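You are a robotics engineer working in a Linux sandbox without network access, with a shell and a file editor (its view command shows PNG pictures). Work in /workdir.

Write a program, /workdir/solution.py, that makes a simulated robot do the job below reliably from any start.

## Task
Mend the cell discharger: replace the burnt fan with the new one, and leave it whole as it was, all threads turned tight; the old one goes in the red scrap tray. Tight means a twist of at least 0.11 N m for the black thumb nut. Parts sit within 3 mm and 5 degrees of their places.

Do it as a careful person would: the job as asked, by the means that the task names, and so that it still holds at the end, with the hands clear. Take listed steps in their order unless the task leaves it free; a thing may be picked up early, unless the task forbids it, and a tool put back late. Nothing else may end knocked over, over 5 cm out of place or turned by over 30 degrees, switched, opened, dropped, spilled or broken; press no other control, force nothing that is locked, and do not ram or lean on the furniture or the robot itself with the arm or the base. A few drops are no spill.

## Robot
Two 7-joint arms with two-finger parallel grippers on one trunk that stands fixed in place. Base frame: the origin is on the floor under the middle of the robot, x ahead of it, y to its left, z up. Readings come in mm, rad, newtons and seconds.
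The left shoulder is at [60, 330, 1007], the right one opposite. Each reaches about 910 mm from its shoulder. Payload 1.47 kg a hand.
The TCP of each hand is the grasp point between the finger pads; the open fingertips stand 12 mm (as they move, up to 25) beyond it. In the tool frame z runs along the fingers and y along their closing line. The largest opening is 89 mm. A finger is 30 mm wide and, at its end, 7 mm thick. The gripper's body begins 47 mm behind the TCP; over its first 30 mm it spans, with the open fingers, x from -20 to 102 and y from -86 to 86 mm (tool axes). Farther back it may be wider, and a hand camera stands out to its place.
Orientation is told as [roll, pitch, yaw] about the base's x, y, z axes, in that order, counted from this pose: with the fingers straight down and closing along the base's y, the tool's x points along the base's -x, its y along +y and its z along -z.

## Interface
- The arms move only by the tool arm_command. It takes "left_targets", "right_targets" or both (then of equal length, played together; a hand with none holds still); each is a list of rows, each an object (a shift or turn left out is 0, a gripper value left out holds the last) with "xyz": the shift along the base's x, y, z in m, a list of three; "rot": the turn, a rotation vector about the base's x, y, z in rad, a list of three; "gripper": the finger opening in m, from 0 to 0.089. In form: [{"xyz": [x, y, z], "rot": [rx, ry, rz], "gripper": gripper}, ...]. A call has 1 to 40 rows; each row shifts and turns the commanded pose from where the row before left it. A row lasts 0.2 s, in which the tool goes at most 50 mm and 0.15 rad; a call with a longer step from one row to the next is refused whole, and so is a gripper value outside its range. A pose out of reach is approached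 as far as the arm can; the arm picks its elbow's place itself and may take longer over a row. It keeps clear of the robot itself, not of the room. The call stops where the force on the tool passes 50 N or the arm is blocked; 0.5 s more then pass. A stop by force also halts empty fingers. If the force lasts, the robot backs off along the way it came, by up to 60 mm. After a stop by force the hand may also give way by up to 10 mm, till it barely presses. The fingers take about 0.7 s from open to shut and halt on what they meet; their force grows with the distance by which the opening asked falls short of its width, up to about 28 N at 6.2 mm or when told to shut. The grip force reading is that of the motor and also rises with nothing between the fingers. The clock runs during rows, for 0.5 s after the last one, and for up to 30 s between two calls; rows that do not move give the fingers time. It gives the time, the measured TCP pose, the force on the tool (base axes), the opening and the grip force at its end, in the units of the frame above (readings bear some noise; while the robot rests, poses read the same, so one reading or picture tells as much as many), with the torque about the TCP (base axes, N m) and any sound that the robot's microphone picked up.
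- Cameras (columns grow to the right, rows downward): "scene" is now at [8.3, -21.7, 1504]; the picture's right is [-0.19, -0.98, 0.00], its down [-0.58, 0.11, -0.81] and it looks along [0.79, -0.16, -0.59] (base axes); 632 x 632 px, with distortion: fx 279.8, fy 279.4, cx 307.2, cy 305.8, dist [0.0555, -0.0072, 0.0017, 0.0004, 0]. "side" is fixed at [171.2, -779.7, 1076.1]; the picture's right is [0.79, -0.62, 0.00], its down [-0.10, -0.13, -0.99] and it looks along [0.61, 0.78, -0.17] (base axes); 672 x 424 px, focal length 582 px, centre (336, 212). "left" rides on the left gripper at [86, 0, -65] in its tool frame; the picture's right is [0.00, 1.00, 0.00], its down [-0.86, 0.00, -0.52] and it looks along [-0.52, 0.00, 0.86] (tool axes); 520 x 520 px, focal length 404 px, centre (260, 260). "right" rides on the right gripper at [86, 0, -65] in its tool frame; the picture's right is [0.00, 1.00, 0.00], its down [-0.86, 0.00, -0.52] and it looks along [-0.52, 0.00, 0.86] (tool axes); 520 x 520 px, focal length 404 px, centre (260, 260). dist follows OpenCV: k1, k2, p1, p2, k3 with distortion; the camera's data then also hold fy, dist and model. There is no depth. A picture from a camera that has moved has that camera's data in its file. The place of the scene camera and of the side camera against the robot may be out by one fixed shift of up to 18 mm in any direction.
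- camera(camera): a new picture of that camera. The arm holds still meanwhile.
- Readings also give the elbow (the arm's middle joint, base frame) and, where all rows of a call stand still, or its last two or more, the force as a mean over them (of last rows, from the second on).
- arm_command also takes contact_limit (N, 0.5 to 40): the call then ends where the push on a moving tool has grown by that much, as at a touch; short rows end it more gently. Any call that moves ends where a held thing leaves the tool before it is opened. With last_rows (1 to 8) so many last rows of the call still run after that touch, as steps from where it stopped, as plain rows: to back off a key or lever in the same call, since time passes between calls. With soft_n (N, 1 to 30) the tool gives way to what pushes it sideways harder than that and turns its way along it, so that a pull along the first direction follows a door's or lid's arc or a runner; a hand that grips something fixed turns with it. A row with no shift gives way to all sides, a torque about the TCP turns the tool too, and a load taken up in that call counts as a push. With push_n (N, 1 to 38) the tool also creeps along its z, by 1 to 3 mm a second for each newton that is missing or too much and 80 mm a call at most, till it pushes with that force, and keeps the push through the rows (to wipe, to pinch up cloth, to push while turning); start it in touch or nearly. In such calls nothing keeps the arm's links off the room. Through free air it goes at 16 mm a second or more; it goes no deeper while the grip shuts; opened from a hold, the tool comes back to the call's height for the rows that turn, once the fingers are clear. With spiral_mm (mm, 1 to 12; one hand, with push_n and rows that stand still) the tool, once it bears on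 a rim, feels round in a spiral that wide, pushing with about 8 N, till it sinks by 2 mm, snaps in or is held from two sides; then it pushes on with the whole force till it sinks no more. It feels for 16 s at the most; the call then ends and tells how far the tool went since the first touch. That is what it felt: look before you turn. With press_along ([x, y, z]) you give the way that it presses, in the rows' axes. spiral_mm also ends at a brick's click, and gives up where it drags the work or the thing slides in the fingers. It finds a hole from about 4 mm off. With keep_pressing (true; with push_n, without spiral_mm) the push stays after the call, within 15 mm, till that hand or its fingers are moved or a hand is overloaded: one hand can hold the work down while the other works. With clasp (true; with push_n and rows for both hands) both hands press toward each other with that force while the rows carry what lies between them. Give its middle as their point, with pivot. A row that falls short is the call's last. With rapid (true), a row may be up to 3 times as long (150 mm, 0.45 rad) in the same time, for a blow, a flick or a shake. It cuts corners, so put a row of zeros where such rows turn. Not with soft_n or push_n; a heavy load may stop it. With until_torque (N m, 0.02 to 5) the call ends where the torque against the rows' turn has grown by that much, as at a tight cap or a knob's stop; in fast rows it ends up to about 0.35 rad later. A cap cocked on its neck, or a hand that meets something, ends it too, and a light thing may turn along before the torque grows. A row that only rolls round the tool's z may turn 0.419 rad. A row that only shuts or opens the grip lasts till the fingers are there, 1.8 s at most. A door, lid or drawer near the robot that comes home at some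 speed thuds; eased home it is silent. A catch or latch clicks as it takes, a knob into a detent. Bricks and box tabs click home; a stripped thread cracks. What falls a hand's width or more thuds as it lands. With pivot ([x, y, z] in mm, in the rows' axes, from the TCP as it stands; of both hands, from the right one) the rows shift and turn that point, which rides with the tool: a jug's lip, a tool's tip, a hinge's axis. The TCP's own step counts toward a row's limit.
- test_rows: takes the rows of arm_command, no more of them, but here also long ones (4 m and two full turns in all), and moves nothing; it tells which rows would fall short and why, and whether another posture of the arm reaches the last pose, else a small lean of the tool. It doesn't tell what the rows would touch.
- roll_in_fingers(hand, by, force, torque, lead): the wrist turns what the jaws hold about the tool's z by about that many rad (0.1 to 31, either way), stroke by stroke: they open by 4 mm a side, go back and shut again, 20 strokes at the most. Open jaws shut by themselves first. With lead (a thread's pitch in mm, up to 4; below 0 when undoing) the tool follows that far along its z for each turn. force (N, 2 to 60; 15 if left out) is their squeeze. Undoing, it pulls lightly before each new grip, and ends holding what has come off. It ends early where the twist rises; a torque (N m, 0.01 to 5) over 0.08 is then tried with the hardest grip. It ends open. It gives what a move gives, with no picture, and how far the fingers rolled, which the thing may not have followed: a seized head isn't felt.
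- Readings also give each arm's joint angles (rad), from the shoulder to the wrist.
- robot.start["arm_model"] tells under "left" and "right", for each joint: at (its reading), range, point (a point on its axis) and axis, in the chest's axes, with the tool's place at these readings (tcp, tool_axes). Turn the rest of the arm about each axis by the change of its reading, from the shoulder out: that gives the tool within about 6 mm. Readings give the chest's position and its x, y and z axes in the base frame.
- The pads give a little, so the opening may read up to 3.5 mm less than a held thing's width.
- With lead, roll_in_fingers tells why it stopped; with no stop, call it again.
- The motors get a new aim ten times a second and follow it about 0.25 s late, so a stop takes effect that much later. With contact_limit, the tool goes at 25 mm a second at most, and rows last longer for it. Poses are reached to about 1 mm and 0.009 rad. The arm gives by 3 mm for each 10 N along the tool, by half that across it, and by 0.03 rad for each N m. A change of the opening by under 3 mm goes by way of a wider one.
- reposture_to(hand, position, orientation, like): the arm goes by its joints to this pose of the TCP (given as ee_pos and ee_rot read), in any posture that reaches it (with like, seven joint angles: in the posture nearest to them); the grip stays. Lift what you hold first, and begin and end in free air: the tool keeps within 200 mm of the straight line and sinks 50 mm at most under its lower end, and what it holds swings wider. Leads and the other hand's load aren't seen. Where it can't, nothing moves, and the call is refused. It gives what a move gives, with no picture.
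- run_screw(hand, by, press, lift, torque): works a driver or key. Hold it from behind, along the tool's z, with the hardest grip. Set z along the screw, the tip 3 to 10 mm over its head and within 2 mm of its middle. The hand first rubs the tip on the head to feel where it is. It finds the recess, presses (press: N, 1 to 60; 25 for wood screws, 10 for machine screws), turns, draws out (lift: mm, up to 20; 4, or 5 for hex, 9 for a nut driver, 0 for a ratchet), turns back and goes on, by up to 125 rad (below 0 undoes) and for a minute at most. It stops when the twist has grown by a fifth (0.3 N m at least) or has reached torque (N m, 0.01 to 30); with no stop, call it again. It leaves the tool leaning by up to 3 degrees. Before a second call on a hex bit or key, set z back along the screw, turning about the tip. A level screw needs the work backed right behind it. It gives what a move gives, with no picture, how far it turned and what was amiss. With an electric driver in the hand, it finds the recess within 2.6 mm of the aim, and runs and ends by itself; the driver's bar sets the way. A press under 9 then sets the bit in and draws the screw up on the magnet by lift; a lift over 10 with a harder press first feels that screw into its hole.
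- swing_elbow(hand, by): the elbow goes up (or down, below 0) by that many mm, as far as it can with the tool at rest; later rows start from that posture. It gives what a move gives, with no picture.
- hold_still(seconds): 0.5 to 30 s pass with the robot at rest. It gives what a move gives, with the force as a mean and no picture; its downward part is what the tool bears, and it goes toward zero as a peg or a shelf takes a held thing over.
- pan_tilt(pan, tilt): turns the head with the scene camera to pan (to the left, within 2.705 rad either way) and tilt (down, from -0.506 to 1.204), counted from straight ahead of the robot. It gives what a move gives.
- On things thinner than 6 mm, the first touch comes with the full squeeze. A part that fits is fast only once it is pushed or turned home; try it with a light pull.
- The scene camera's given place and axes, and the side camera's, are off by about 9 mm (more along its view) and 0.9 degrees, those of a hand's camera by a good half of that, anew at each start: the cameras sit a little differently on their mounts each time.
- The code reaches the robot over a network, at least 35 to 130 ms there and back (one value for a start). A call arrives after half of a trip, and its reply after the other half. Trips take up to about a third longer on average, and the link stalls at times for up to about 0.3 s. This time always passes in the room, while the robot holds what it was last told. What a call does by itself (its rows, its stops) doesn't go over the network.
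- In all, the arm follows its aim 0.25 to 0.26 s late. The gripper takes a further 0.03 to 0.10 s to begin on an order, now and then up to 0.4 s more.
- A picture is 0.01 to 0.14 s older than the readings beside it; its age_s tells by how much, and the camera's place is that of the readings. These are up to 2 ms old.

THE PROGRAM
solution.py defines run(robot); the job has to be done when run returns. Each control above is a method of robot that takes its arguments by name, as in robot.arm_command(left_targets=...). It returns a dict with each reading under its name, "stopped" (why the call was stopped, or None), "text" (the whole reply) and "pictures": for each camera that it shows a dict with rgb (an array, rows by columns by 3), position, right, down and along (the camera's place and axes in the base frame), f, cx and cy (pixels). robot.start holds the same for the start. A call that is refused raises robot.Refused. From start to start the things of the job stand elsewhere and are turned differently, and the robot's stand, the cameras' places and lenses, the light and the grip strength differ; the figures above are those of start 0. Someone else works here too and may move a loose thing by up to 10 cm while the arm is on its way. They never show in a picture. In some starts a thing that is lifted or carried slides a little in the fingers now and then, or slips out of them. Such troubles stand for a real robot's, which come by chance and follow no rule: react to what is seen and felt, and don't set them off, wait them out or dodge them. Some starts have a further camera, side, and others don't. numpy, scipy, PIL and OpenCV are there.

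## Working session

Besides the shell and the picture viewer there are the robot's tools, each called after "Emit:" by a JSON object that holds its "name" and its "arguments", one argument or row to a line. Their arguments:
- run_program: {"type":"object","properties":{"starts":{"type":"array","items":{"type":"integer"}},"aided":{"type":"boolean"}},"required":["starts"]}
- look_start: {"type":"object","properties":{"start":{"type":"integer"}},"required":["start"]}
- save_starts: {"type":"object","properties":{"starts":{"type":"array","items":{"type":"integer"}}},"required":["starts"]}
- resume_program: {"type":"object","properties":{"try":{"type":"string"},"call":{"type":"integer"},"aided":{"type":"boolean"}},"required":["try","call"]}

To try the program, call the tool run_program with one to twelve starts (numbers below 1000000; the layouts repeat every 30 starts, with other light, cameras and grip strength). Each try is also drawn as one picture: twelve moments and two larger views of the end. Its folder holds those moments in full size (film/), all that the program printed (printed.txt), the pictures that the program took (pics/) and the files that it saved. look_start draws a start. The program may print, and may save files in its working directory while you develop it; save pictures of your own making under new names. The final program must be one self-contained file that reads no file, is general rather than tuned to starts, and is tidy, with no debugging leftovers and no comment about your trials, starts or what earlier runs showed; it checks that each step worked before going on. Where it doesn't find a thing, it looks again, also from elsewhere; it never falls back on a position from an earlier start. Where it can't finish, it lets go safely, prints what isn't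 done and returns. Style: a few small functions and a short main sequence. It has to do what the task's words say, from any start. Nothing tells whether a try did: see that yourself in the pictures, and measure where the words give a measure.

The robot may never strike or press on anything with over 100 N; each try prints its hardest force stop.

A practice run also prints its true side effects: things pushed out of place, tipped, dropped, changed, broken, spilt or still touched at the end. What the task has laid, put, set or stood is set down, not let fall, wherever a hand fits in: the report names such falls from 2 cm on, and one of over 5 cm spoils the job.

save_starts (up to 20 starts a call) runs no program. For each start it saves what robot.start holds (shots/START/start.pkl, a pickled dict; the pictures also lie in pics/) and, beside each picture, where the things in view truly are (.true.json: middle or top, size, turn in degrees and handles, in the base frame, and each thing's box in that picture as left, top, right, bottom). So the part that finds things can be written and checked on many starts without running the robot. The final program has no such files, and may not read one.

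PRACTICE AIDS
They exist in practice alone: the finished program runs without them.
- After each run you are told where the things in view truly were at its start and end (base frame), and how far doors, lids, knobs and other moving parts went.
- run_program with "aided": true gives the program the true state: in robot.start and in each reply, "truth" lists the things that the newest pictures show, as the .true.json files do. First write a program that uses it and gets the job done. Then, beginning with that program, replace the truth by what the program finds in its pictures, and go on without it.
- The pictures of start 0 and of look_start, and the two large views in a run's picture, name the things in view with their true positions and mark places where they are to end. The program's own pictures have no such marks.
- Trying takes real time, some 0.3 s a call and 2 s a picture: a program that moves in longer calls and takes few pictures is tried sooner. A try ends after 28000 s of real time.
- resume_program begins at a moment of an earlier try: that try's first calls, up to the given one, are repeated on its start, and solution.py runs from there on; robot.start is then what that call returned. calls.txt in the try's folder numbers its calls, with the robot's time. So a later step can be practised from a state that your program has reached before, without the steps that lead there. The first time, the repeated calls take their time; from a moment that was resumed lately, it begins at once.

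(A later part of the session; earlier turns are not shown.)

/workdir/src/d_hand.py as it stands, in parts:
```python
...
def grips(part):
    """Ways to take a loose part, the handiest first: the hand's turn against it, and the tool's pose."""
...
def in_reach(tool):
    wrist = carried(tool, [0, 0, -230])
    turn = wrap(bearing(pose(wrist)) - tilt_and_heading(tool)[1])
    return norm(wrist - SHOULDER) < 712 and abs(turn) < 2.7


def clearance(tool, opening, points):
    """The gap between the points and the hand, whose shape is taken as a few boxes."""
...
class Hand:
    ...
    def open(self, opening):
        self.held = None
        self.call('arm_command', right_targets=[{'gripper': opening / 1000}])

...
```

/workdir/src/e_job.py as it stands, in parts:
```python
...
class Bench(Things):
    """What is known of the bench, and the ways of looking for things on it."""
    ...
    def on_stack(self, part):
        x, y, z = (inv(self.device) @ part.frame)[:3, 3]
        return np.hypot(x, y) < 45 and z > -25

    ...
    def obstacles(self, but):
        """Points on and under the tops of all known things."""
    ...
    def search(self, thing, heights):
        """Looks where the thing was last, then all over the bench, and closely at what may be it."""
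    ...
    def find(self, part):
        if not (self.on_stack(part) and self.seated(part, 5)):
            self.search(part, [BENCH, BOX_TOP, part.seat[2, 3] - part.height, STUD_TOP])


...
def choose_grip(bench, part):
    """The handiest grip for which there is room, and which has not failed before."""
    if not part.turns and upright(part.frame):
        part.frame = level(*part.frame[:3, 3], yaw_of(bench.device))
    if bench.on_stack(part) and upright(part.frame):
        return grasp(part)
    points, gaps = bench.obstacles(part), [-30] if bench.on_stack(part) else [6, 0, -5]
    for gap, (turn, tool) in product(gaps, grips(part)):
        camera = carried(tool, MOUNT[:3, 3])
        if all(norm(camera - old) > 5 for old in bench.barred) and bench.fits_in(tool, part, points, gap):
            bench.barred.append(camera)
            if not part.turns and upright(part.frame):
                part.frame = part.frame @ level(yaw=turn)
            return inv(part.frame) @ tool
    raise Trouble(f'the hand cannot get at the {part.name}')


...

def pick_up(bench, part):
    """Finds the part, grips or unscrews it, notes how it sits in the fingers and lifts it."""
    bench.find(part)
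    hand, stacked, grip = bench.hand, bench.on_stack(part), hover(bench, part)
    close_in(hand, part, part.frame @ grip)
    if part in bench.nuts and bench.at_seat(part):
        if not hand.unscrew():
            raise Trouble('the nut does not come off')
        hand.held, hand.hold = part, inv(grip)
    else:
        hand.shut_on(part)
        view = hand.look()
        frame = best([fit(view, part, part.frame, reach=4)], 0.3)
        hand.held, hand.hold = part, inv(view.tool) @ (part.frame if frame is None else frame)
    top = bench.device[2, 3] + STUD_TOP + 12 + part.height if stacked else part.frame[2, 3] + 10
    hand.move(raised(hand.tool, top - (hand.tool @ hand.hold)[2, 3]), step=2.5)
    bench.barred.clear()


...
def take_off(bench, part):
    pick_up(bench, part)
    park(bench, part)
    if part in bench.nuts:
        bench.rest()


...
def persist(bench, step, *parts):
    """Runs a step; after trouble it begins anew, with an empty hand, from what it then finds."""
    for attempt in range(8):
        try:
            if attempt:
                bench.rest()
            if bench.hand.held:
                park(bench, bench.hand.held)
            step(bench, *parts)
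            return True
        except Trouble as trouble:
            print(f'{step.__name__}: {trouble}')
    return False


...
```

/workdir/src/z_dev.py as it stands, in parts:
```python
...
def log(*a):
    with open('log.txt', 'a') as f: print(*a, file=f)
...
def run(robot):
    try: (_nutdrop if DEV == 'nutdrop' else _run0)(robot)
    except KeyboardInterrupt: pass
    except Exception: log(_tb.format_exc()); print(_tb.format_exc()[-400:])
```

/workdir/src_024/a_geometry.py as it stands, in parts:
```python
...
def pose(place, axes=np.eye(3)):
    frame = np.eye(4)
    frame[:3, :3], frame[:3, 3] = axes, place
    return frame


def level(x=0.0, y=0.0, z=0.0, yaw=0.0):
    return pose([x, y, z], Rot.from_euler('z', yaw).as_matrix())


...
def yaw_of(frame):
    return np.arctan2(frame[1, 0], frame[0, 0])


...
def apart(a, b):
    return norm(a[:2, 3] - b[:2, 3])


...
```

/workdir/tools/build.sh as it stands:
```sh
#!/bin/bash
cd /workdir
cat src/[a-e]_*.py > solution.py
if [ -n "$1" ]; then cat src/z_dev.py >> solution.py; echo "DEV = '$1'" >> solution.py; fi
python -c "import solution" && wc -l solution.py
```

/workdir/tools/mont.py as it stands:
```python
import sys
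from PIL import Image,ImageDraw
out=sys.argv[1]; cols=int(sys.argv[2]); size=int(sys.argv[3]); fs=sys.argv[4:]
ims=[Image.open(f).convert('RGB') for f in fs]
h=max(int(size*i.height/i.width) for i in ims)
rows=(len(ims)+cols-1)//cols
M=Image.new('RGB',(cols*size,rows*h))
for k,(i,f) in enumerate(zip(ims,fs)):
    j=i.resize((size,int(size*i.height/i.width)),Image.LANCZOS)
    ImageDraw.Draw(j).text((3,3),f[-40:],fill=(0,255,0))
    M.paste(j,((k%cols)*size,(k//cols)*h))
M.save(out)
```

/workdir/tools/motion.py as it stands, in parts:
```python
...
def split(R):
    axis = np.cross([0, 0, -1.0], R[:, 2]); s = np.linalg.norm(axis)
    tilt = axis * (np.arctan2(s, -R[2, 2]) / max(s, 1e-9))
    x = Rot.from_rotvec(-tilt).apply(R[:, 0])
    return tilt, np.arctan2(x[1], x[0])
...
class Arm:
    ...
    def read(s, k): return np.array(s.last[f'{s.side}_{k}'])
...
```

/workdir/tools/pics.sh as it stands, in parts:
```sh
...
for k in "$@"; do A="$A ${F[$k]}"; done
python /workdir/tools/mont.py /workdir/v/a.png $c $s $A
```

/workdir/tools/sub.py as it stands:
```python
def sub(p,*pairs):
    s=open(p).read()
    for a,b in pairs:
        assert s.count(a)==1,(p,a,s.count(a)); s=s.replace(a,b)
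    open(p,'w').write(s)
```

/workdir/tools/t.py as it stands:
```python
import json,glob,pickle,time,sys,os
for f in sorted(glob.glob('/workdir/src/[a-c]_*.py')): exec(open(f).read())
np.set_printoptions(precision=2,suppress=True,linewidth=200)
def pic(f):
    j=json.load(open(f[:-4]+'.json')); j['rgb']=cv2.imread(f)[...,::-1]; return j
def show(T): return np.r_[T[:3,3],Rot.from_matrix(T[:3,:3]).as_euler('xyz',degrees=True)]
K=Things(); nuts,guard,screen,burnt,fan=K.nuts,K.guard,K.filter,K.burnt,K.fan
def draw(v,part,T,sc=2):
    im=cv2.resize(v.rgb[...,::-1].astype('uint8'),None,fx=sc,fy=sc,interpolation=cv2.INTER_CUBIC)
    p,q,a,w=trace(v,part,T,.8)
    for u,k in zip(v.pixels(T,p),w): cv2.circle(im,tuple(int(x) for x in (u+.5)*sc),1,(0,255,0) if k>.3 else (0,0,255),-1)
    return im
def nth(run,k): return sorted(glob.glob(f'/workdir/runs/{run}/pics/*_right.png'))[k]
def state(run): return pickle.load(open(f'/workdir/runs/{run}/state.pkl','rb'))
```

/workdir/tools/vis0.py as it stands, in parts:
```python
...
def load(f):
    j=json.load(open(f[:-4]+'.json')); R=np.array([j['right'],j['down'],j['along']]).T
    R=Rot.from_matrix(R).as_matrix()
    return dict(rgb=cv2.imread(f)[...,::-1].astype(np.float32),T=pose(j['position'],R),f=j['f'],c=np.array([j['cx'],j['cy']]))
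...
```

Emit:
{"name": "run_program", "arguments": {
  "starts": [0,2,5,6,9,10,14,18],
  "aided": true
}}

```text
start 0: the program ran to its end; ended at 1731 s after 537 calls; force stops 0; side effects: none; picture: runs/025_start0/film.png
truly, at the start (base frame, mm): cell discharger middle [678.0, -58.0, 798.0], turned -95.0 degrees; new fan middle [793.0, -269.0, 750.0], turned 75.0 degrees; dust filter middle [676.0, -83.0, 836.0], turned -95.0 degrees; fan guard middle [676.0, -83.0, 844.0], turned -95.0 degrees; black thumb nut middle [658.0, -61.0, 855.0], turned -95.0 degrees; black thumb nut middle [694.0, -104.0, 855.0], turned -95.0 degrees; burnt fan middle [676.0, -83.0, 822.0], turned -95.0 degrees; scrap top [703.0, 132.0, 744.0], turned -68.0 degrees; red scrap tray middle [703.0, 132.0, 754.0], turned -68.0 degrees
truly, at the end (base frame, mm): cell discharger middle [675.0, -62.0, 798.0], turned -94.0 degrees; new fan middle [674.0, -87.0, 822.0], turned -94.0 degrees; dust filter middle [674.0, -87.0, 836.0], turned -4.0 degrees; fan guard middle [674.0, -87.0, 844.0], turned -94.0 degrees; black thumb nut middle [655.0, -66.0, 855.0], turned -23.0 degrees; black thumb nut middle [692.0, -109.0, 855.0], turned -13.0 degrees; burnt fan middle [705.0, 134.0, 754.0], turned -54.0 degrees; scrap top [703.0, 132.0, 744.0], turned -68.0 degrees; discharger leaflet middle [949.0, -267.0, 873.0], turned -90.0 degrees
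take_off: dropped
take_off: dropped
put_on: dropped
put_on: dropped
screw_on: the thumb nut is not as it was seen

start 2: the program ran to its end; ended at 1008 s after 289 calls; force stops 0; side effects: none; picture: runs/025_start2/film.png
truly, at the start (base frame, mm): cell discharger middle [654.0, -237.0, 798.0], turned -78.0 degrees; new fan middle [781.0, -230.0, 750.0], turned -105.0 degrees; dust filter middle [659.0, -262.0, 836.0], turned -78.0 degrees; fan guard middle [659.0, -262.0, 844.0], turned -78.0 degrees; black thumb nut middle [636.0, -246.0, 855.0], turned -78.0 degrees; black thumb nut middle [683.0, -277.0, 855.0], turned -78.0 degrees; burnt fan middle [659.0, -262.0, 822.0], turned -78.0 degrees; scrap top [673.0, 1.0, 744.0], turned -96.0 degrees; red scrap tray middle [673.0, 1.0, 754.0], turned -96.0 degrees; yellow banana plug middle [254.0, -663.0, 746.0], turned -90.0 degrees; black banana plug middle [254.0, -703.0, 746.0], turned -90.0 degrees
truly, at the end (base frame, mm): cell discharger middle [654.0, -237.0, 798.0], turned -79.0 degrees; new fan middle [659.0, -262.0, 822.0], turned -79.0 degrees; dust filter middle [690.0, -368.0, 753.0], turned 111.0 degrees; fan guard middle [630.0, -461.0, 744.0], turned -79.0 degrees; black thumb nut middle [718.0, -383.0, 747.0], turned -77.0 degrees; black thumb nut middle [659.0, -393.0, 747.0], turned -165.0 degrees; burnt fan middle [676.0, 3.0, 754.0], turned -62.0 degrees; scrap top [673.0, 1.0, 744.0], turned -96.0 degrees; red scrap tray middle [673.0, 1.0, 754.0], turned -96.0 degrees; discharger leaflet middle [949.0, -367.0, 873.0], turned -90.0 degrees
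put_on: dropped
put_on: dropped
put_on: the hand cannot get at the dust filter
put_on: the hand cannot get at the dust filter
put_on: the hand cannot get at the dust filter
put_on: the hand cannot get at the dust filter
put_on: the hand cannot get at the dust filter
put_on: the hand cannot get at the dust filter
put_on: the hand cannot get at the dust filter
Not done: put_on dust filter
Not done: put_on fan guard
Not done: screw_on thumb nut
Not done: screw_on thumb nut

start 5: the program ran to its end; ended at 1607 s after 509 calls; force stops 0; side effects: none; picture: runs/025_start5/film.png
truly, at the start (base frame, mm): cell discharger middle [703.0, -254.0, 798.0], turned -76.0 degrees; new fan middle [730.0, -414.0, 750.0], turned 20.0 degrees; dust filter middle [709.0, -278.0, 836.0], turned -76.0 degrees; fan guard middle [709.0, -278.0, 844.0], turned -76.0 degrees; black thumb nut middle [685.0, -264.0, 855.0], turned -76.0 degrees; black thumb nut middle [733.0, -293.0, 855.0], turned -76.0 degrees; burnt fan middle [709.0, -278.0, 822.0], turned -76.0 degrees; scrap top [707.0, -32.0, 744.0], turned -65.0 degrees; red scrap tray middle [707.0, -32.0, 754.0], turned -65.0 degrees
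truly, at the end (base frame, mm): cell discharger middle [703.0, -255.0, 798.0], turned -76.0 degrees; new fan middle [709.0, -280.0, 822.0], turned -76.0 degrees; dust filter middle [709.0, -279.0, 836.0], turned 104.0 degrees; fan guard middle [709.0, -279.0, 844.0], turned -76.0 degrees; black thumb nut middle [685.0, -265.0, 855.0], turned -104.0 degrees; black thumb nut middle [733.0, -294.0, 855.0], turned -115.0 degrees; burnt fan middle [709.0, -31.0, 754.0], turned 115.0 degrees; scrap top [707.0, -32.0, 744.0], turned -65.0 degrees; red scrap tray middle [707.0, -32.0, 754.0], turned -65.0 degrees
take_off: dropped
scrap: dropped
put_on: the new fan is not as it was seen
put_on: dropped

start 6: the program ran to its end; ended at 2365 s after 261 calls; force stops 0; side effects: dc nut0 on the floor; picture: runs/025_start6/film.png
truly, at the start (base frame, mm): cell discharger middle [641.0, -77.0, 798.0], turned -106.0 degrees; new fan middle [685.0, -265.0, 750.0], turned -19.0 degrees; dust filter middle [634.0, -101.0, 836.0], turned -106.0 degrees; fan guard middle [634.0, -101.0, 844.0], turned -106.0 degrees; black thumb nut middle [620.0, -76.0, 855.0], turned -106.0 degrees; black thumb nut middle [648.0, -126.0, 855.0], turned -106.0 degrees; burnt fan middle [634.0, -101.0, 822.0], turned -106.0 degrees; scrap top [687.0, 119.0, 744.0], turned -98.0 degrees; red scrap tray middle [687.0, 119.0, 754.0], turned -98.0 degrees
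truly, at the end (base frame, mm): cell discharger middle [640.0, -77.0, 798.0], turned -106.0 degrees; new fan middle [685.0, -265.0, 750.0], turned -19.0 degrees; dust filter middle [634.0, -101.0, 836.0], turned -106.0 degrees; fan guard middle [634.0, -101.0, 844.0], turned -106.0 degrees; black thumb nut middle [519.0, 615.0, 9.0], turned 35.0 degrees; black thumb nut middle [614.0, -220.0, 747.0], turned 4.0 degrees; burnt fan middle [634.0, -101.0, 822.0], turned -106.0 degrees; scrap top [687.0, 119.0, 744.0], turned -98.0 degrees; discharger leaflet middle [899.0, -317.0, 873.0], turned -90.0 degrees
take_off: dropped
take_off: the thumb nut is not to be seen
take_off: the thumb nut is not to be seen
take_off: the hand cannot get at the thumb nut
take_off: the hand cannot get at the thumb nut
take_off: the hand cannot get at the thumb nut
take_off: the thumb nut is not to be seen
take_off: the hand cannot get at the thumb nut
Not done: take_off thumb nut
Not done: take_off fan guard
Not done: take_off dust filter
Not done: scrap burnt fan
Not done: put_on new fan
Not done: put_on dust filter
Not done: put_on fan guard
Not done: screw_on thumb nut
Not done: screw_on thumb nut

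start 9: the program ran to its end; ended at 812 s after 216 calls; force stops 0; side effects: none; picture: runs/025_start9/film.png
truly, at the start (base frame, mm): cell discharger middle [666.0, -114.0, 798.0], turned -104.0 degrees; new fan middle [751.0, -258.0, 750.0], turned -178.0 degrees; dust filter middle [660.0, -139.0, 836.0], turned -104.0 degrees; fan guard middle [660.0, -139.0, 844.0], turned -104.0 degrees; black thumb nut middle [645.0, -115.0, 855.0], turned -104.0 degrees; black thumb nut middle [675.0, -163.0, 855.0], turned -104.0 degrees; burnt fan middle [660.0, -139.0, 822.0], turned -104.0 degrees; scrap top [636.0, 125.0, 744.0], turned -94.0 degrees; red scrap tray middle [636.0, 125.0, 754.0], turned -94.0 degrees
truly, at the end (base frame, mm): cell discharger middle [666.0, -115.0, 798.0], turned -104.0 degrees; new fan middle [751.0, -258.0, 750.0], turned -178.0 degrees; dust filter middle [660.0, -139.0, 836.0], turned -104.0 degrees; fan guard middle [666.0, -214.0, 768.0], turned -105.0 degrees; black thumb nut middle [630.0, -259.0, 747.0], turned 7.0 degrees; black thumb nut middle [561.0, -69.0, 747.0], turned 110.0 degrees; burnt fan middle [660.0, -139.0, 822.0], turned -104.0 degrees; scrap top [636.0, 125.0, 744.0], turned -94.0 degrees; discharger leaflet middle [899.0, -317.0, 873.0], turned -90.0 degrees
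take_off: dropped
take_off: the fan guard is not to be seen
take_off: the fan guard is not to be seen
take_off: the fan guard is not to be seen
take_off: the fan guard is not to be seen
take_off: the fan guard is not to be seen
take_off: the fan guard is not to be seen
take_off: the fan guard is not to be seen
Not done: take_off fan guard
Not done: take_off dust filter
Not done: scrap burnt fan
Not done: put_on new fan
Not done: put_on dust filter
Not done: put_on fan guard
Not done: screw_on thumb nut
Not done: screw_on thumb nut

start 10: the program ran to its end; ended at 941 s after 329 calls; force stops 0; side effects: none; picture: runs/025_start10/film.png
truly, at the start (base frame, mm): cell discharger middle [676.0, -41.0, 798.0], turned -113.0 degrees; new fan middle [694.0, -268.0, 750.0], turned -171.0 degrees; dust filter middle [667.0, -64.0, 836.0], turned -113.0 degrees; fan guard middle [667.0, -64.0, 844.0], turned -113.0 degrees; black thumb nut middle [656.0, -37.0, 855.0], turned -113.0 degrees; black thumb nut middle [677.0, -90.0, 855.0], turned -113.0 degrees; burnt fan middle [667.0, -64.0, 822.0], turned -113.0 degrees; scrap top [722.0, 169.0, 744.0], turned -93.0 degrees; red scrap tray middle [722.0, 169.0, 754.0], turned -93.0 degrees
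truly, at the end (base frame, mm): cell discharger middle [676.0, -41.0, 798.0], turned -113.0 degrees; new fan middle [667.0, -63.0, 822.0], turned -113.0 degrees; dust filter middle [666.0, -64.0, 836.0], turned 68.0 degrees; fan guard middle [634.0, -180.0, 752.0], turned 62.0 degrees; black thumb nut middle [606.0, -233.0, 747.0], turned 70.0 degrees; black thumb nut middle [616.0, -206.0, 749.0], turned -28.0 degrees; burnt fan middle [722.0, 170.0, 754.0], turned -53.0 degrees; scrap top [722.0, 169.0, 744.0], turned -93.0 degrees; discharger leaflet middle [949.0, -267.0, 873.0], turned -90.0 degrees
put_on: dropped
put_on: dropped
put_on: the hand cannot get at the fan guard
put_on: the hand cannot get at the fan guard
put_on: the hand cannot get at the fan guard
put_on: the hand cannot get at the fan guard
put_on: the hand cannot get at the fan guard
put_on: the hand cannot get at the fan guard
put_on: the hand cannot get at the fan guard
Not done: put_on fan guard
Not done: screw_on thumb nut
Not done: screw_on thumb nut

start 14: the program ran to its end; ended at 1647 s after 518 calls; force stops 0; side effects: none; picture: runs/025_start14/film.png
truly, at the start (base frame, mm): cell discharger middle [662.0, -81.0, 798.0], turned -82.0 degrees; new fan middle [778.0, -64.0, 750.0], turned 98.0 degrees; dust filter middle [666.0, -106.0, 836.0], turned -82.0 degrees; fan guard middle [666.0, -106.0, 844.0], turned -82.0 degrees; black thumb nut middle [643.0, -89.0, 855.0], turned -82.0 degrees; black thumb nut middle [688.0, -123.0, 855.0], turned -82.0 degrees; burnt fan middle [666.0, -106.0, 822.0], turned -82.0 degrees; scrap top [725.0, 101.0, 744.0], turned -74.0 degrees; yellow banana plug middle [254.0, -563.0, 746.0], turned -90.0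 degrees; red scrap tray middle [725.0, 101.0, 754.0], turned -74.0 degrees
truly, at the end (base frame, mm): cell discharger middle [666.0, -86.0, 798.0], turned -84.0 degrees; new fan middle [669.0, -111.0, 822.0], turned -84.0 degrees; dust filter middle [668.0, -111.0, 836.0], turned -84.0 degrees; fan guard middle [668.0, -111.0, 844.0], turned -84.0 degrees; black thumb nut middle [647.0, -93.0, 855.0], turned 48.0 degrees; black thumb nut middle [690.0, -128.0, 855.0], turned -127.0 degrees; burnt fan middle [728.0, 103.0, 754.0], turned -57.0 degrees; scrap top [725.0, 101.0, 744.0], turned -74.0 degrees; discharger leaflet middle [947.0, -269.0, 873.0], turned -90.0 degrees
scrap: dropped
put_on: the new fan is not as it was seen
put_on: dropped

start 18: the program ran to its end; ended at 737 s after 169 calls; force stops 0; side effects: none; picture: runs/025_start18/film.png
truly, at the start (base frame, mm): cell discharger middle [664.0, -239.0, 798.0], turned -101.0 degrees; new fan middle [641.0, -430.0, 750.0], turned 151.0 degrees; dust filter middle [660.0, -264.0, 836.0], turned -101.0 degrees; fan guard middle [660.0, -264.0, 844.0], turned -101.0 degrees; black thumb nut middle [644.0, -241.0, 855.0], turned -101.0 degrees; black thumb nut middle [675.0, -288.0, 855.0], turned -101.0 degrees; burnt fan middle [660.0, -264.0, 822.0], turned -101.0 degrees; scrap top [628.0, -34.0, 744.0], turned -96.0 degrees; red scrap tray middle [628.0, -34.0, 754.0], turned -96.0 degrees; microfibre cloth middle [761.0, 271.0, 743.0]
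truly, at the end (base frame, mm): cell discharger middle [664.0, -240.0, 798.0], turned -101.0 degrees; new fan middle [641.0, -430.0, 750.0], turned 151.0 degrees; dust filter middle [621.0, -370.0, 744.0], turned -78.0 degrees; fan guard middle [569.0, -494.0, 744.0], turned 79.0 degrees; black thumb nut middle [579.0, -374.0, 747.0], turned 9.0 degrees; black thumb nut middle [559.0, -183.0, 747.0], turned -68.0 degrees; burnt fan middle [659.0, -264.0, 822.0], turned -101.0 degrees; scrap top [628.0, -34.0, 744.0], turned -96.0 degrees; red scrap tray middle [628.0, -34.0, 754.0], turned -96.0 degrees; discharger leaflet middle [899.0, -417.0, 873.0], turned -90.0 degrees; new carbon filter middle [881.0, -136.0, 745.0], turned 20.0 degrees
take_off: dropped
take_off: dropped
take_off: the hand cannot get at the dust filter
take_off: the hand cannot get at the dust filter
take_off: the hand cannot get at the dust filter
take_off: the hand cannot get at the dust filter
take_off: the hand cannot get at the dust filter
take_off: the hand cannot get at the dust filter
take_off: the hand cannot get at the dust filter
Not done: take_off dust filter
Not done: scrap burnt fan
Not done: put_on new fan
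Not done: put_on dust filter
Not done: put_on fan guard
Not done: screw_on thumb nut
Not done: screw_on thumb nut
```

```bash
cd /workdir; grep DROPPED runs/025_start*/log.txt | sed 's/runs.025_start//; s/.log.txt:DROPPED//' | cut -c1-170; python - <<'E'
import re,glob,subprocess
F=[]
for s in (2,6,9,10,18):
    L=open(f'/workdir/runs/025_start{s}/log.txt').read().split('\n'); i=max(k for k,l in enumerate(L) if 'DROPPED' in l)
    k=[int(re.search(r'PIC(\d+)',l).group(1)) for l in L[i:] if 'PIC' in l][0]
    print(s,k,[l.split('search')[-1] for l in L[i:] if 'FIT' in l and 'search' in l][:2])
    F.append(sorted(glob.glob(f'/workdir/runs/025_start{s}/pics/*_right.png'))[k])
subprocess.run(['python','tools/mont.py','v/a.png','3','500']+F)
E
```

```text
0 fan guard at 92 device [676.25 -82.79 848.05] [([669.0, -175.0, 751.0], 11)]
0 dust filter at 78 device [676.15 -82.68 848.05] [([657.0, -215.0, 754.0], 164)]
0 new fan at 62 device [675.95 -83.01 848.05] [([633.0, 13.0, 797.0], 0)]
0 dust filter at 51 device [674.58 -84.57 848.05] [([659.0, -207.0, 758.0], 0)]
10 dust filter at 95 device [665.48 -64.07 848.5 ] [([633.0, -228.0, 755.0], 162)]
10 fan guard at 72 device [665.46 -63.94 848.5 ] [([634.0, -180.0, 752.0], 163)]
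14 burnt fan at 116 device [ 665.52 -106.11  848.21] [([697.0, 5.0, 797.0], 0)]
14 dust filter at 37 device [ 665.32 -106.17  848.21] [([648.0, -227.0, 753.0], 20)]
18 fan guard at 41 device [ 658.84 -264.16  848.06] [([688.0, -365.0, 744.0], 180)]
18 dust filter at 109 device [ 659.11 -264.17  848.06] [([621.0, -370.0, 744.0], 180)]
2 new fan at 21 device [ 659.12 -261.59  848.25] [([769.0, -201.0, 750.0], 0)]
2 dust filter at 68 device [ 658.91 -261.56  848.25] [([690.0, -368.0, 753.0], 164)]
5 dust filter at 118 device [ 709.57 -277.94  848.29] [([674.0, -139.0, 744.0], 180)]
5 burnt fan at 13 device [ 709.63 -278.35  848.29] [([669.0, -205.0, 797.0], 180)]
5 fan guard at 97 device [ 709.91 -278.01  848.29] [([695.0, -393.0, 744.0], 0)]
6 thumb nut at 100 device [ 633.45 -100.81  847.9 ] [([519.0, 615.0, 9.0], 90), ([614.0, -220.0, 747.0], 0)]
9 fan guard at 84 device [ 659.64 -139.17  848.13] [([666.0, -214.0, 768.0], 71)]
2 87 [' [ 689.58 -367.19  756.34   -7.39   -7.9    23.64] s0.85 [0.85, 0.85, 0.85]', ' [ 689.58 -367.19  756.34   -7.39   -7.9    23.64] s0.85 [0.85, 0.85, 0.85]']
6 23 [' [ 578.44 -138.07  749.89  -53.9    90.      0.  ] s0.45 [0.38, 0.37, 0.37]', '>places [ 673.26 -248.86  753.74    0.     48.7  -161.01] s0.54 [0.48, 0.47, 0.47]']
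9 33 [' []', '>places [646.23 -32.09 748.13   0.     0.   -14.29] s0.16 [0.14, 0.12, 0.1]']
10 103 [' [ 634.21 -180.53  748.5     0.      0.    -26.45] s0.82 []', ' [ 634.21 -180.53  748.5     0.      0.    -26.45] s0.82 []']
18 43 [' [ 620.05 -369.75  748.06    0.      0.     12.1 ] s0.99 [0.33, 0.33, 0.3]', ' [ 620.05 -369.75  748.06    0.      0.     12.1 ] s0.99 [0.33, 0.33, 0.3]']
```

View /workdir/v/a.png

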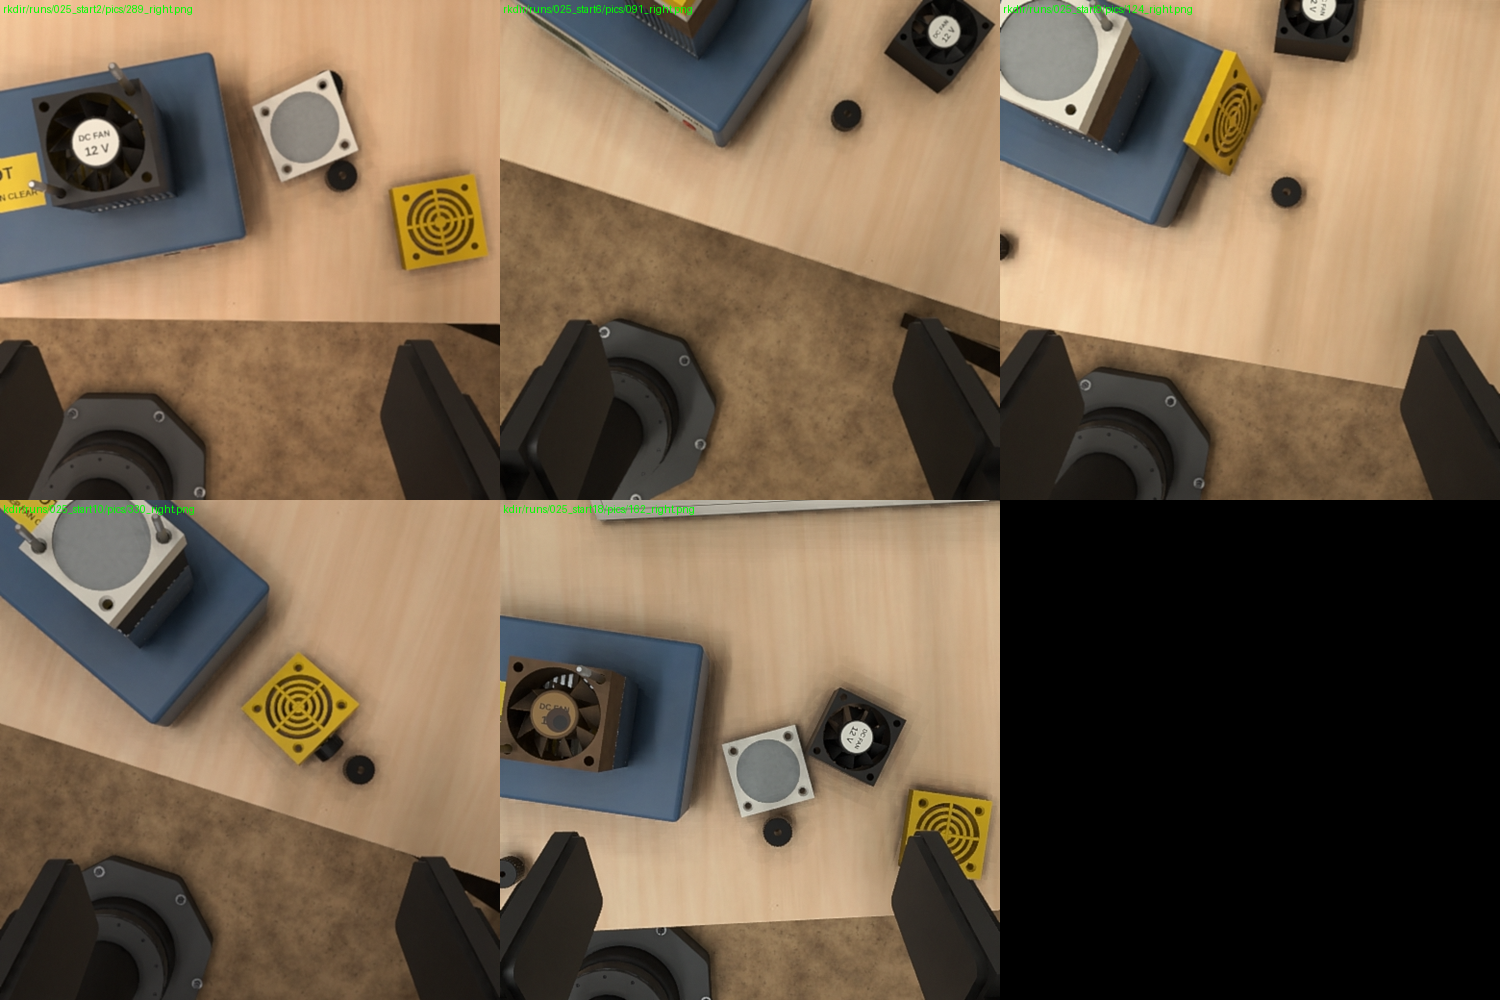

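```bash
cd /workdir; cat > /tmp/g1.py <<'E'
import sys,glob,pickle; sys.path.insert(0,'/workdir')
for f in sorted(glob.glob('/workdir/src/[a-e]_*.py')): exec(open(f).read())
np.set_printoptions(precision=0,suppress=True,linewidth=200)
class R: start={}
def T(*x): return pose(x[:3],Rot.from_euler('xyz',x[3:],degrees=True).as_matrix())
C={2:('filter',T(689.58,-367.19,756.34,-7.39,-7.9,23.64),[(718,-383),(659,-393)],dict(guard=(630,-461,11))),
   10:('guard',T(634.2,-180.5,756,17,0,-26.45),[(606,-233),(616,-206)],{}),
   18:('filter',T(620.05,-369.75,748.06,0,0,12.1),[(579,-374),(559,-183)],dict(guard=(569,-494,-11),fan=(641,-430,61)))}
for k,(name,f,nuts,other) in C.items():
    s=pickle.load(open(f'runs/025_start{k}/state.pkl','rb')); b=Bench(R); b.device,b.room,b.slope,b.floor=s['device'],s['room'],s['slope'],s['floor']; b.tray.frame=s['tray']
    for p in b.parts: p.frame=b.device@p.seat
    for n,xy in zip(b.nuts,nuts): n.frame=level(*xy,754,yaw_of(b.device))
    for n,(x,y,a) in other.items(): p=getattr(b,n); p.frame=level(x,y,740+p.height,np.radians(a))
    p=getattr(b,name); p.frame=f; pts=b.obstacles(p); fixed=pts[[min(apart(pose(q),o.frame)-o.width*.75 for o in b.parts if o is not p and not b.on_stack(o))>0 for q in pts]]
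    G=[(round(clearance(t,p.width+14,pts)),round(clearance(t,p.width+14,fixed)),round(np.degrees(turn)),round(float(np.arccos(-t[2,2])),1)) for turn,t in grips(p) if in_reach(t)]
    print(k,sorted(G,reverse=True)[:7])
E
python /tmp/g1.py; grep -n "DROPPED burnt" -A12 runs/025_start5/log.txt | grep -E "PIC|FIT" | cut -c1-150 | head -5
```

```text
2 [(-6, 14, 90, 0.7), (-7, 6, -90, 0.2), (-8, 3, 90, 0.4), (-10, -10, 0, 0.5), (-11, 20, -90, 0.2), (-11, 13, -90, 0.2), (-11, 13, -90, 0.2)]
10 [(11, 28, -90, 0.3), (6, 28, 90, 0.8), (5, 28, 90, 1.1), (5, 26, 90, 0.6), (4, 35, -90, 0.3), (4, 35, -90, 0.3), (4, 7, 90, 0.3)]
18 [(-9, -9, 0, 0.0), (-11, 14, -90, 0.0), (-11, 9, 90, 0.5), (-11, 8, 90, 0.8), (-12, -3, 0, 0.8), (-12, -4, 90, 0.3), (-12, -4, 0, 0.5)]
231-#170 scrap>search>look_down_on>look_from PIC54 [609.38 -76.21 916.73]
232-   FIT scrap>search [709.54 -31.51 768.29   0.     0.   115.35] s0.99 []
233-   FIT scrap>search [709.54 -31.51 768.29   0.     0.   115.35] s0.99 []
234-   FIT scrap>search [709.54 -31.51 768.29   0.     0.   115.35] s0.99 []
236-#172 find>search>look_down_on>look_from PIC55 [ 601.86 -276.01  919.13]
```

```bash
cd /workdir; python - <<'E'
exec(open('tools/t.py').read())
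import re
run='025_start5'; L=open(f'runs/{run}/log.txt').read().split('\n'); i=[k for k,l in enumerate(L) if 'DROPPED burnt' in l][0]
k=[int(re.search(r'PIC(\d+)',l).group(1)) for l in L[i:] if 'PIC' in l and 'hover' in l][0]
run2='025_start10'; L2=open(f'runs/{run2}/log.txt').read().split('\n'); i=[k for k,l in enumerate(L2) if 'DROPPED dust' in l][0]
k2=[int(re.search(r'PIC(\d+)',l).group(1)) for l in L2[i:] if 'PIC' in l and 'hover' in l][0]
k3=[int(re.search(r'PIC(\d+)',l).group(1)) for l in L2[:i] if 'PIC' in l and 'hover' in l][-1]
run3='025_start18'; L3=open(f'runs/{run3}/log.txt').read().split('\n'); i=[k for k,l in enumerate(L3) if 'DROPPED fan g' in l][0]
k4=[int(re.search(r'PIC(\d+)',l).group(1)) for l in L3[i:] if 'PIC' in l and 'hover' in l][0]
run4='024_start138'; L4=open(f'runs/{run4}/log.txt').read().split('\n'); i=[k for k,l in enumerate(L4) if 'STEP put_on fan g' in l][0]
k5=[int(re.search(r'PIC(\d+)',l).group(1)) for l in L4[i:] if 'PIC' in l and 'hover' in l][0]
i=[k for k,l in enumerate(L4) if 'STEP put_on new' in l][0]
k6=[int(re.search(r'PIC(\d+)',l).group(1)) for l in L4[i:] if 'PIC' in l and 'hover' in l][0]
os.system('python tools/mont.py v/a.png 3 500 '+' '.join([nth(run,k),nth(run2,k2),nth(run3,k4),nth(run4,k6),nth(run2,k3),nth(run4,k5)]))
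E
```

```text
(no output)
```

View /workdir/v/a.png

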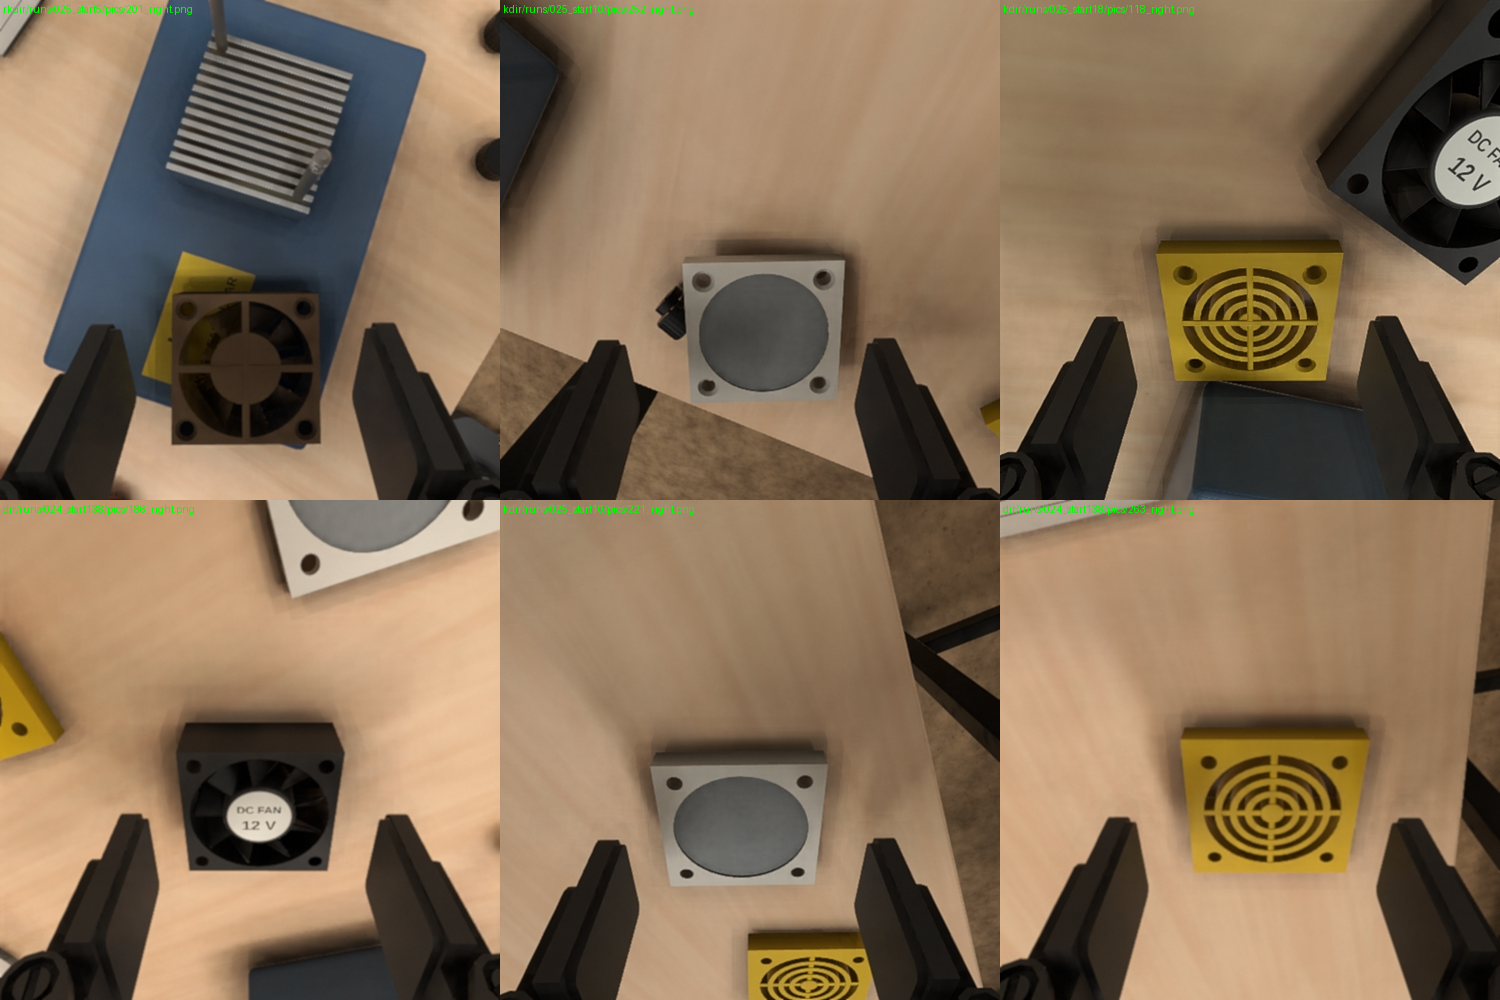

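```bash
cd /workdir; cat > tools/slips.py <<'E'
import re,glob,pickle,os,sys,numpy as np
n=0
for d in sorted(glob.glob('/workdir/runs/0*_start*')):
    r=int(d.split('/')[-1][:3])
    if 16<=r<=22 or r==25 or r<int(sys.argv[1]) or not os.path.exists(d+'/log.txt'): continue
    T=open(d+'/log.txt').read()
    if 'STEP scrap' not in T: continue
    n+=1; dev=None; way=0; t0=0; last=None; step=''
    for l in T.split('\n'):
        if 'STEP' in l: step=l[7:]
        if l.startswith('   DEVICE'): dev=np.array(l[l.index('[')+1:l.index(']')].split(),float)
        if m:=re.match(r'#\d+ (\S+).*?\[([-\d., ]+)\] \[.* t ([\d.]+)',l):
            p=np.array(m.group(2).split(','),float); t=float(m.group(3))
            if last is not None: way+=np.linalg.norm(p-last)
            last=p
            if 'shut_on' in l or 'has come off' in l: way,t0=0,t
            if 'left the tool' in l: print(d[14:],step,'|',m.group(1).split('>')[-2:],'way %.0f t %.1f'%(way,t-t0),'z %.0f'%p[2],'from stack %.0f'%np.linalg.norm(p[:2]-dev[:2]) if dev is not None else '')
print(n,'runs')
E
python tools/slips.py 0
```

```text
014_start0 park burnt fan | ['travel', 'move'] way 760 t 22.5 z 801 from stack 296
014_start28 take_off dust filter | ['travel', 'move'] way 315 t 8.8 z 867 from stack 250
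015_start5 screw_on thumb nut | ['travel', 'move'] way 115 t 4.1 z 892 from stack 103
023_start109 put_on new fan | ['rise', 'move'] way 116 t 4.4 z 882 from stack 310
023_start109 put_on new fan | ['travel', 'move'] way 347 t 7.6 z 901 from stack 101
023_start109 put_on dust filter | ['rise', 'move'] way 116 t 4.2 z 880 from stack 267
023_start111 screw_on thumb nut | ['rise', 'move'] way 179 t 5.2 z 950 from stack 127
023_start116 put_on fan guard | ['pick_up', 'move'] way 11 t 2.1 z 773 from stack 158
023_start116 put_on fan guard | ['approach', 'move'] way 215 t 9.8 z 825 from stack 158
024_start123 put_on new fan | ['travel', 'move'] way 329 t 7.7 z 898 from stack 216
024_start123 put_on dust filter | ['rise', 'move'] way 137 t 4.6 z 900 from stack 267
024_start147 take_off fan guard | ['travel', 'move'] way 133 t 5.7 z 895 from stack 106
024_start147 put_on fan guard | ['rise', 'move'] way 119 t 4.1 z 882 from stack 248
38 runs
```

```bash
cd /workdir; cat > /tmp/ed13.py <<'E'
import sys; sys.path.insert(0,'/workdir/tools')
from sub import sub
sub('src/e_job.py',
("else [6, 0, -5]","else [6, 0, -5, -9, -14]"),
('''def pick_up(bench, part):
    """Finds the part, grips or unscrews it, notes how it sits in the fingers and lifts it."""
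    bench.find(part)
''','''def make_room(bench, part):
    """Moves a loose neighbour away from a part on which several grips have failed."""
    bench.barred.clear()
    near = [other for other in bench.parts if other is not part and not bench.on_stack(other)
            and apart(other.frame, part.frame) < 15 + (other.width + part.width) / 2]
    if near:
        take_off(bench, near[0])


def pick_up(bench, part):
    """Finds the part, grips or unscrews it, notes how it sits in the fingers and lifts it."""
    if len(bench.barred) > 2:
        make_room(bench, part)
    bench.find(part)
'''),
("for attempt in range(8):","for attempt in range(10):"),
)
E
python /tmp/ed13.py; tools/build.sh drops
```

```text
1092 solution.py
```

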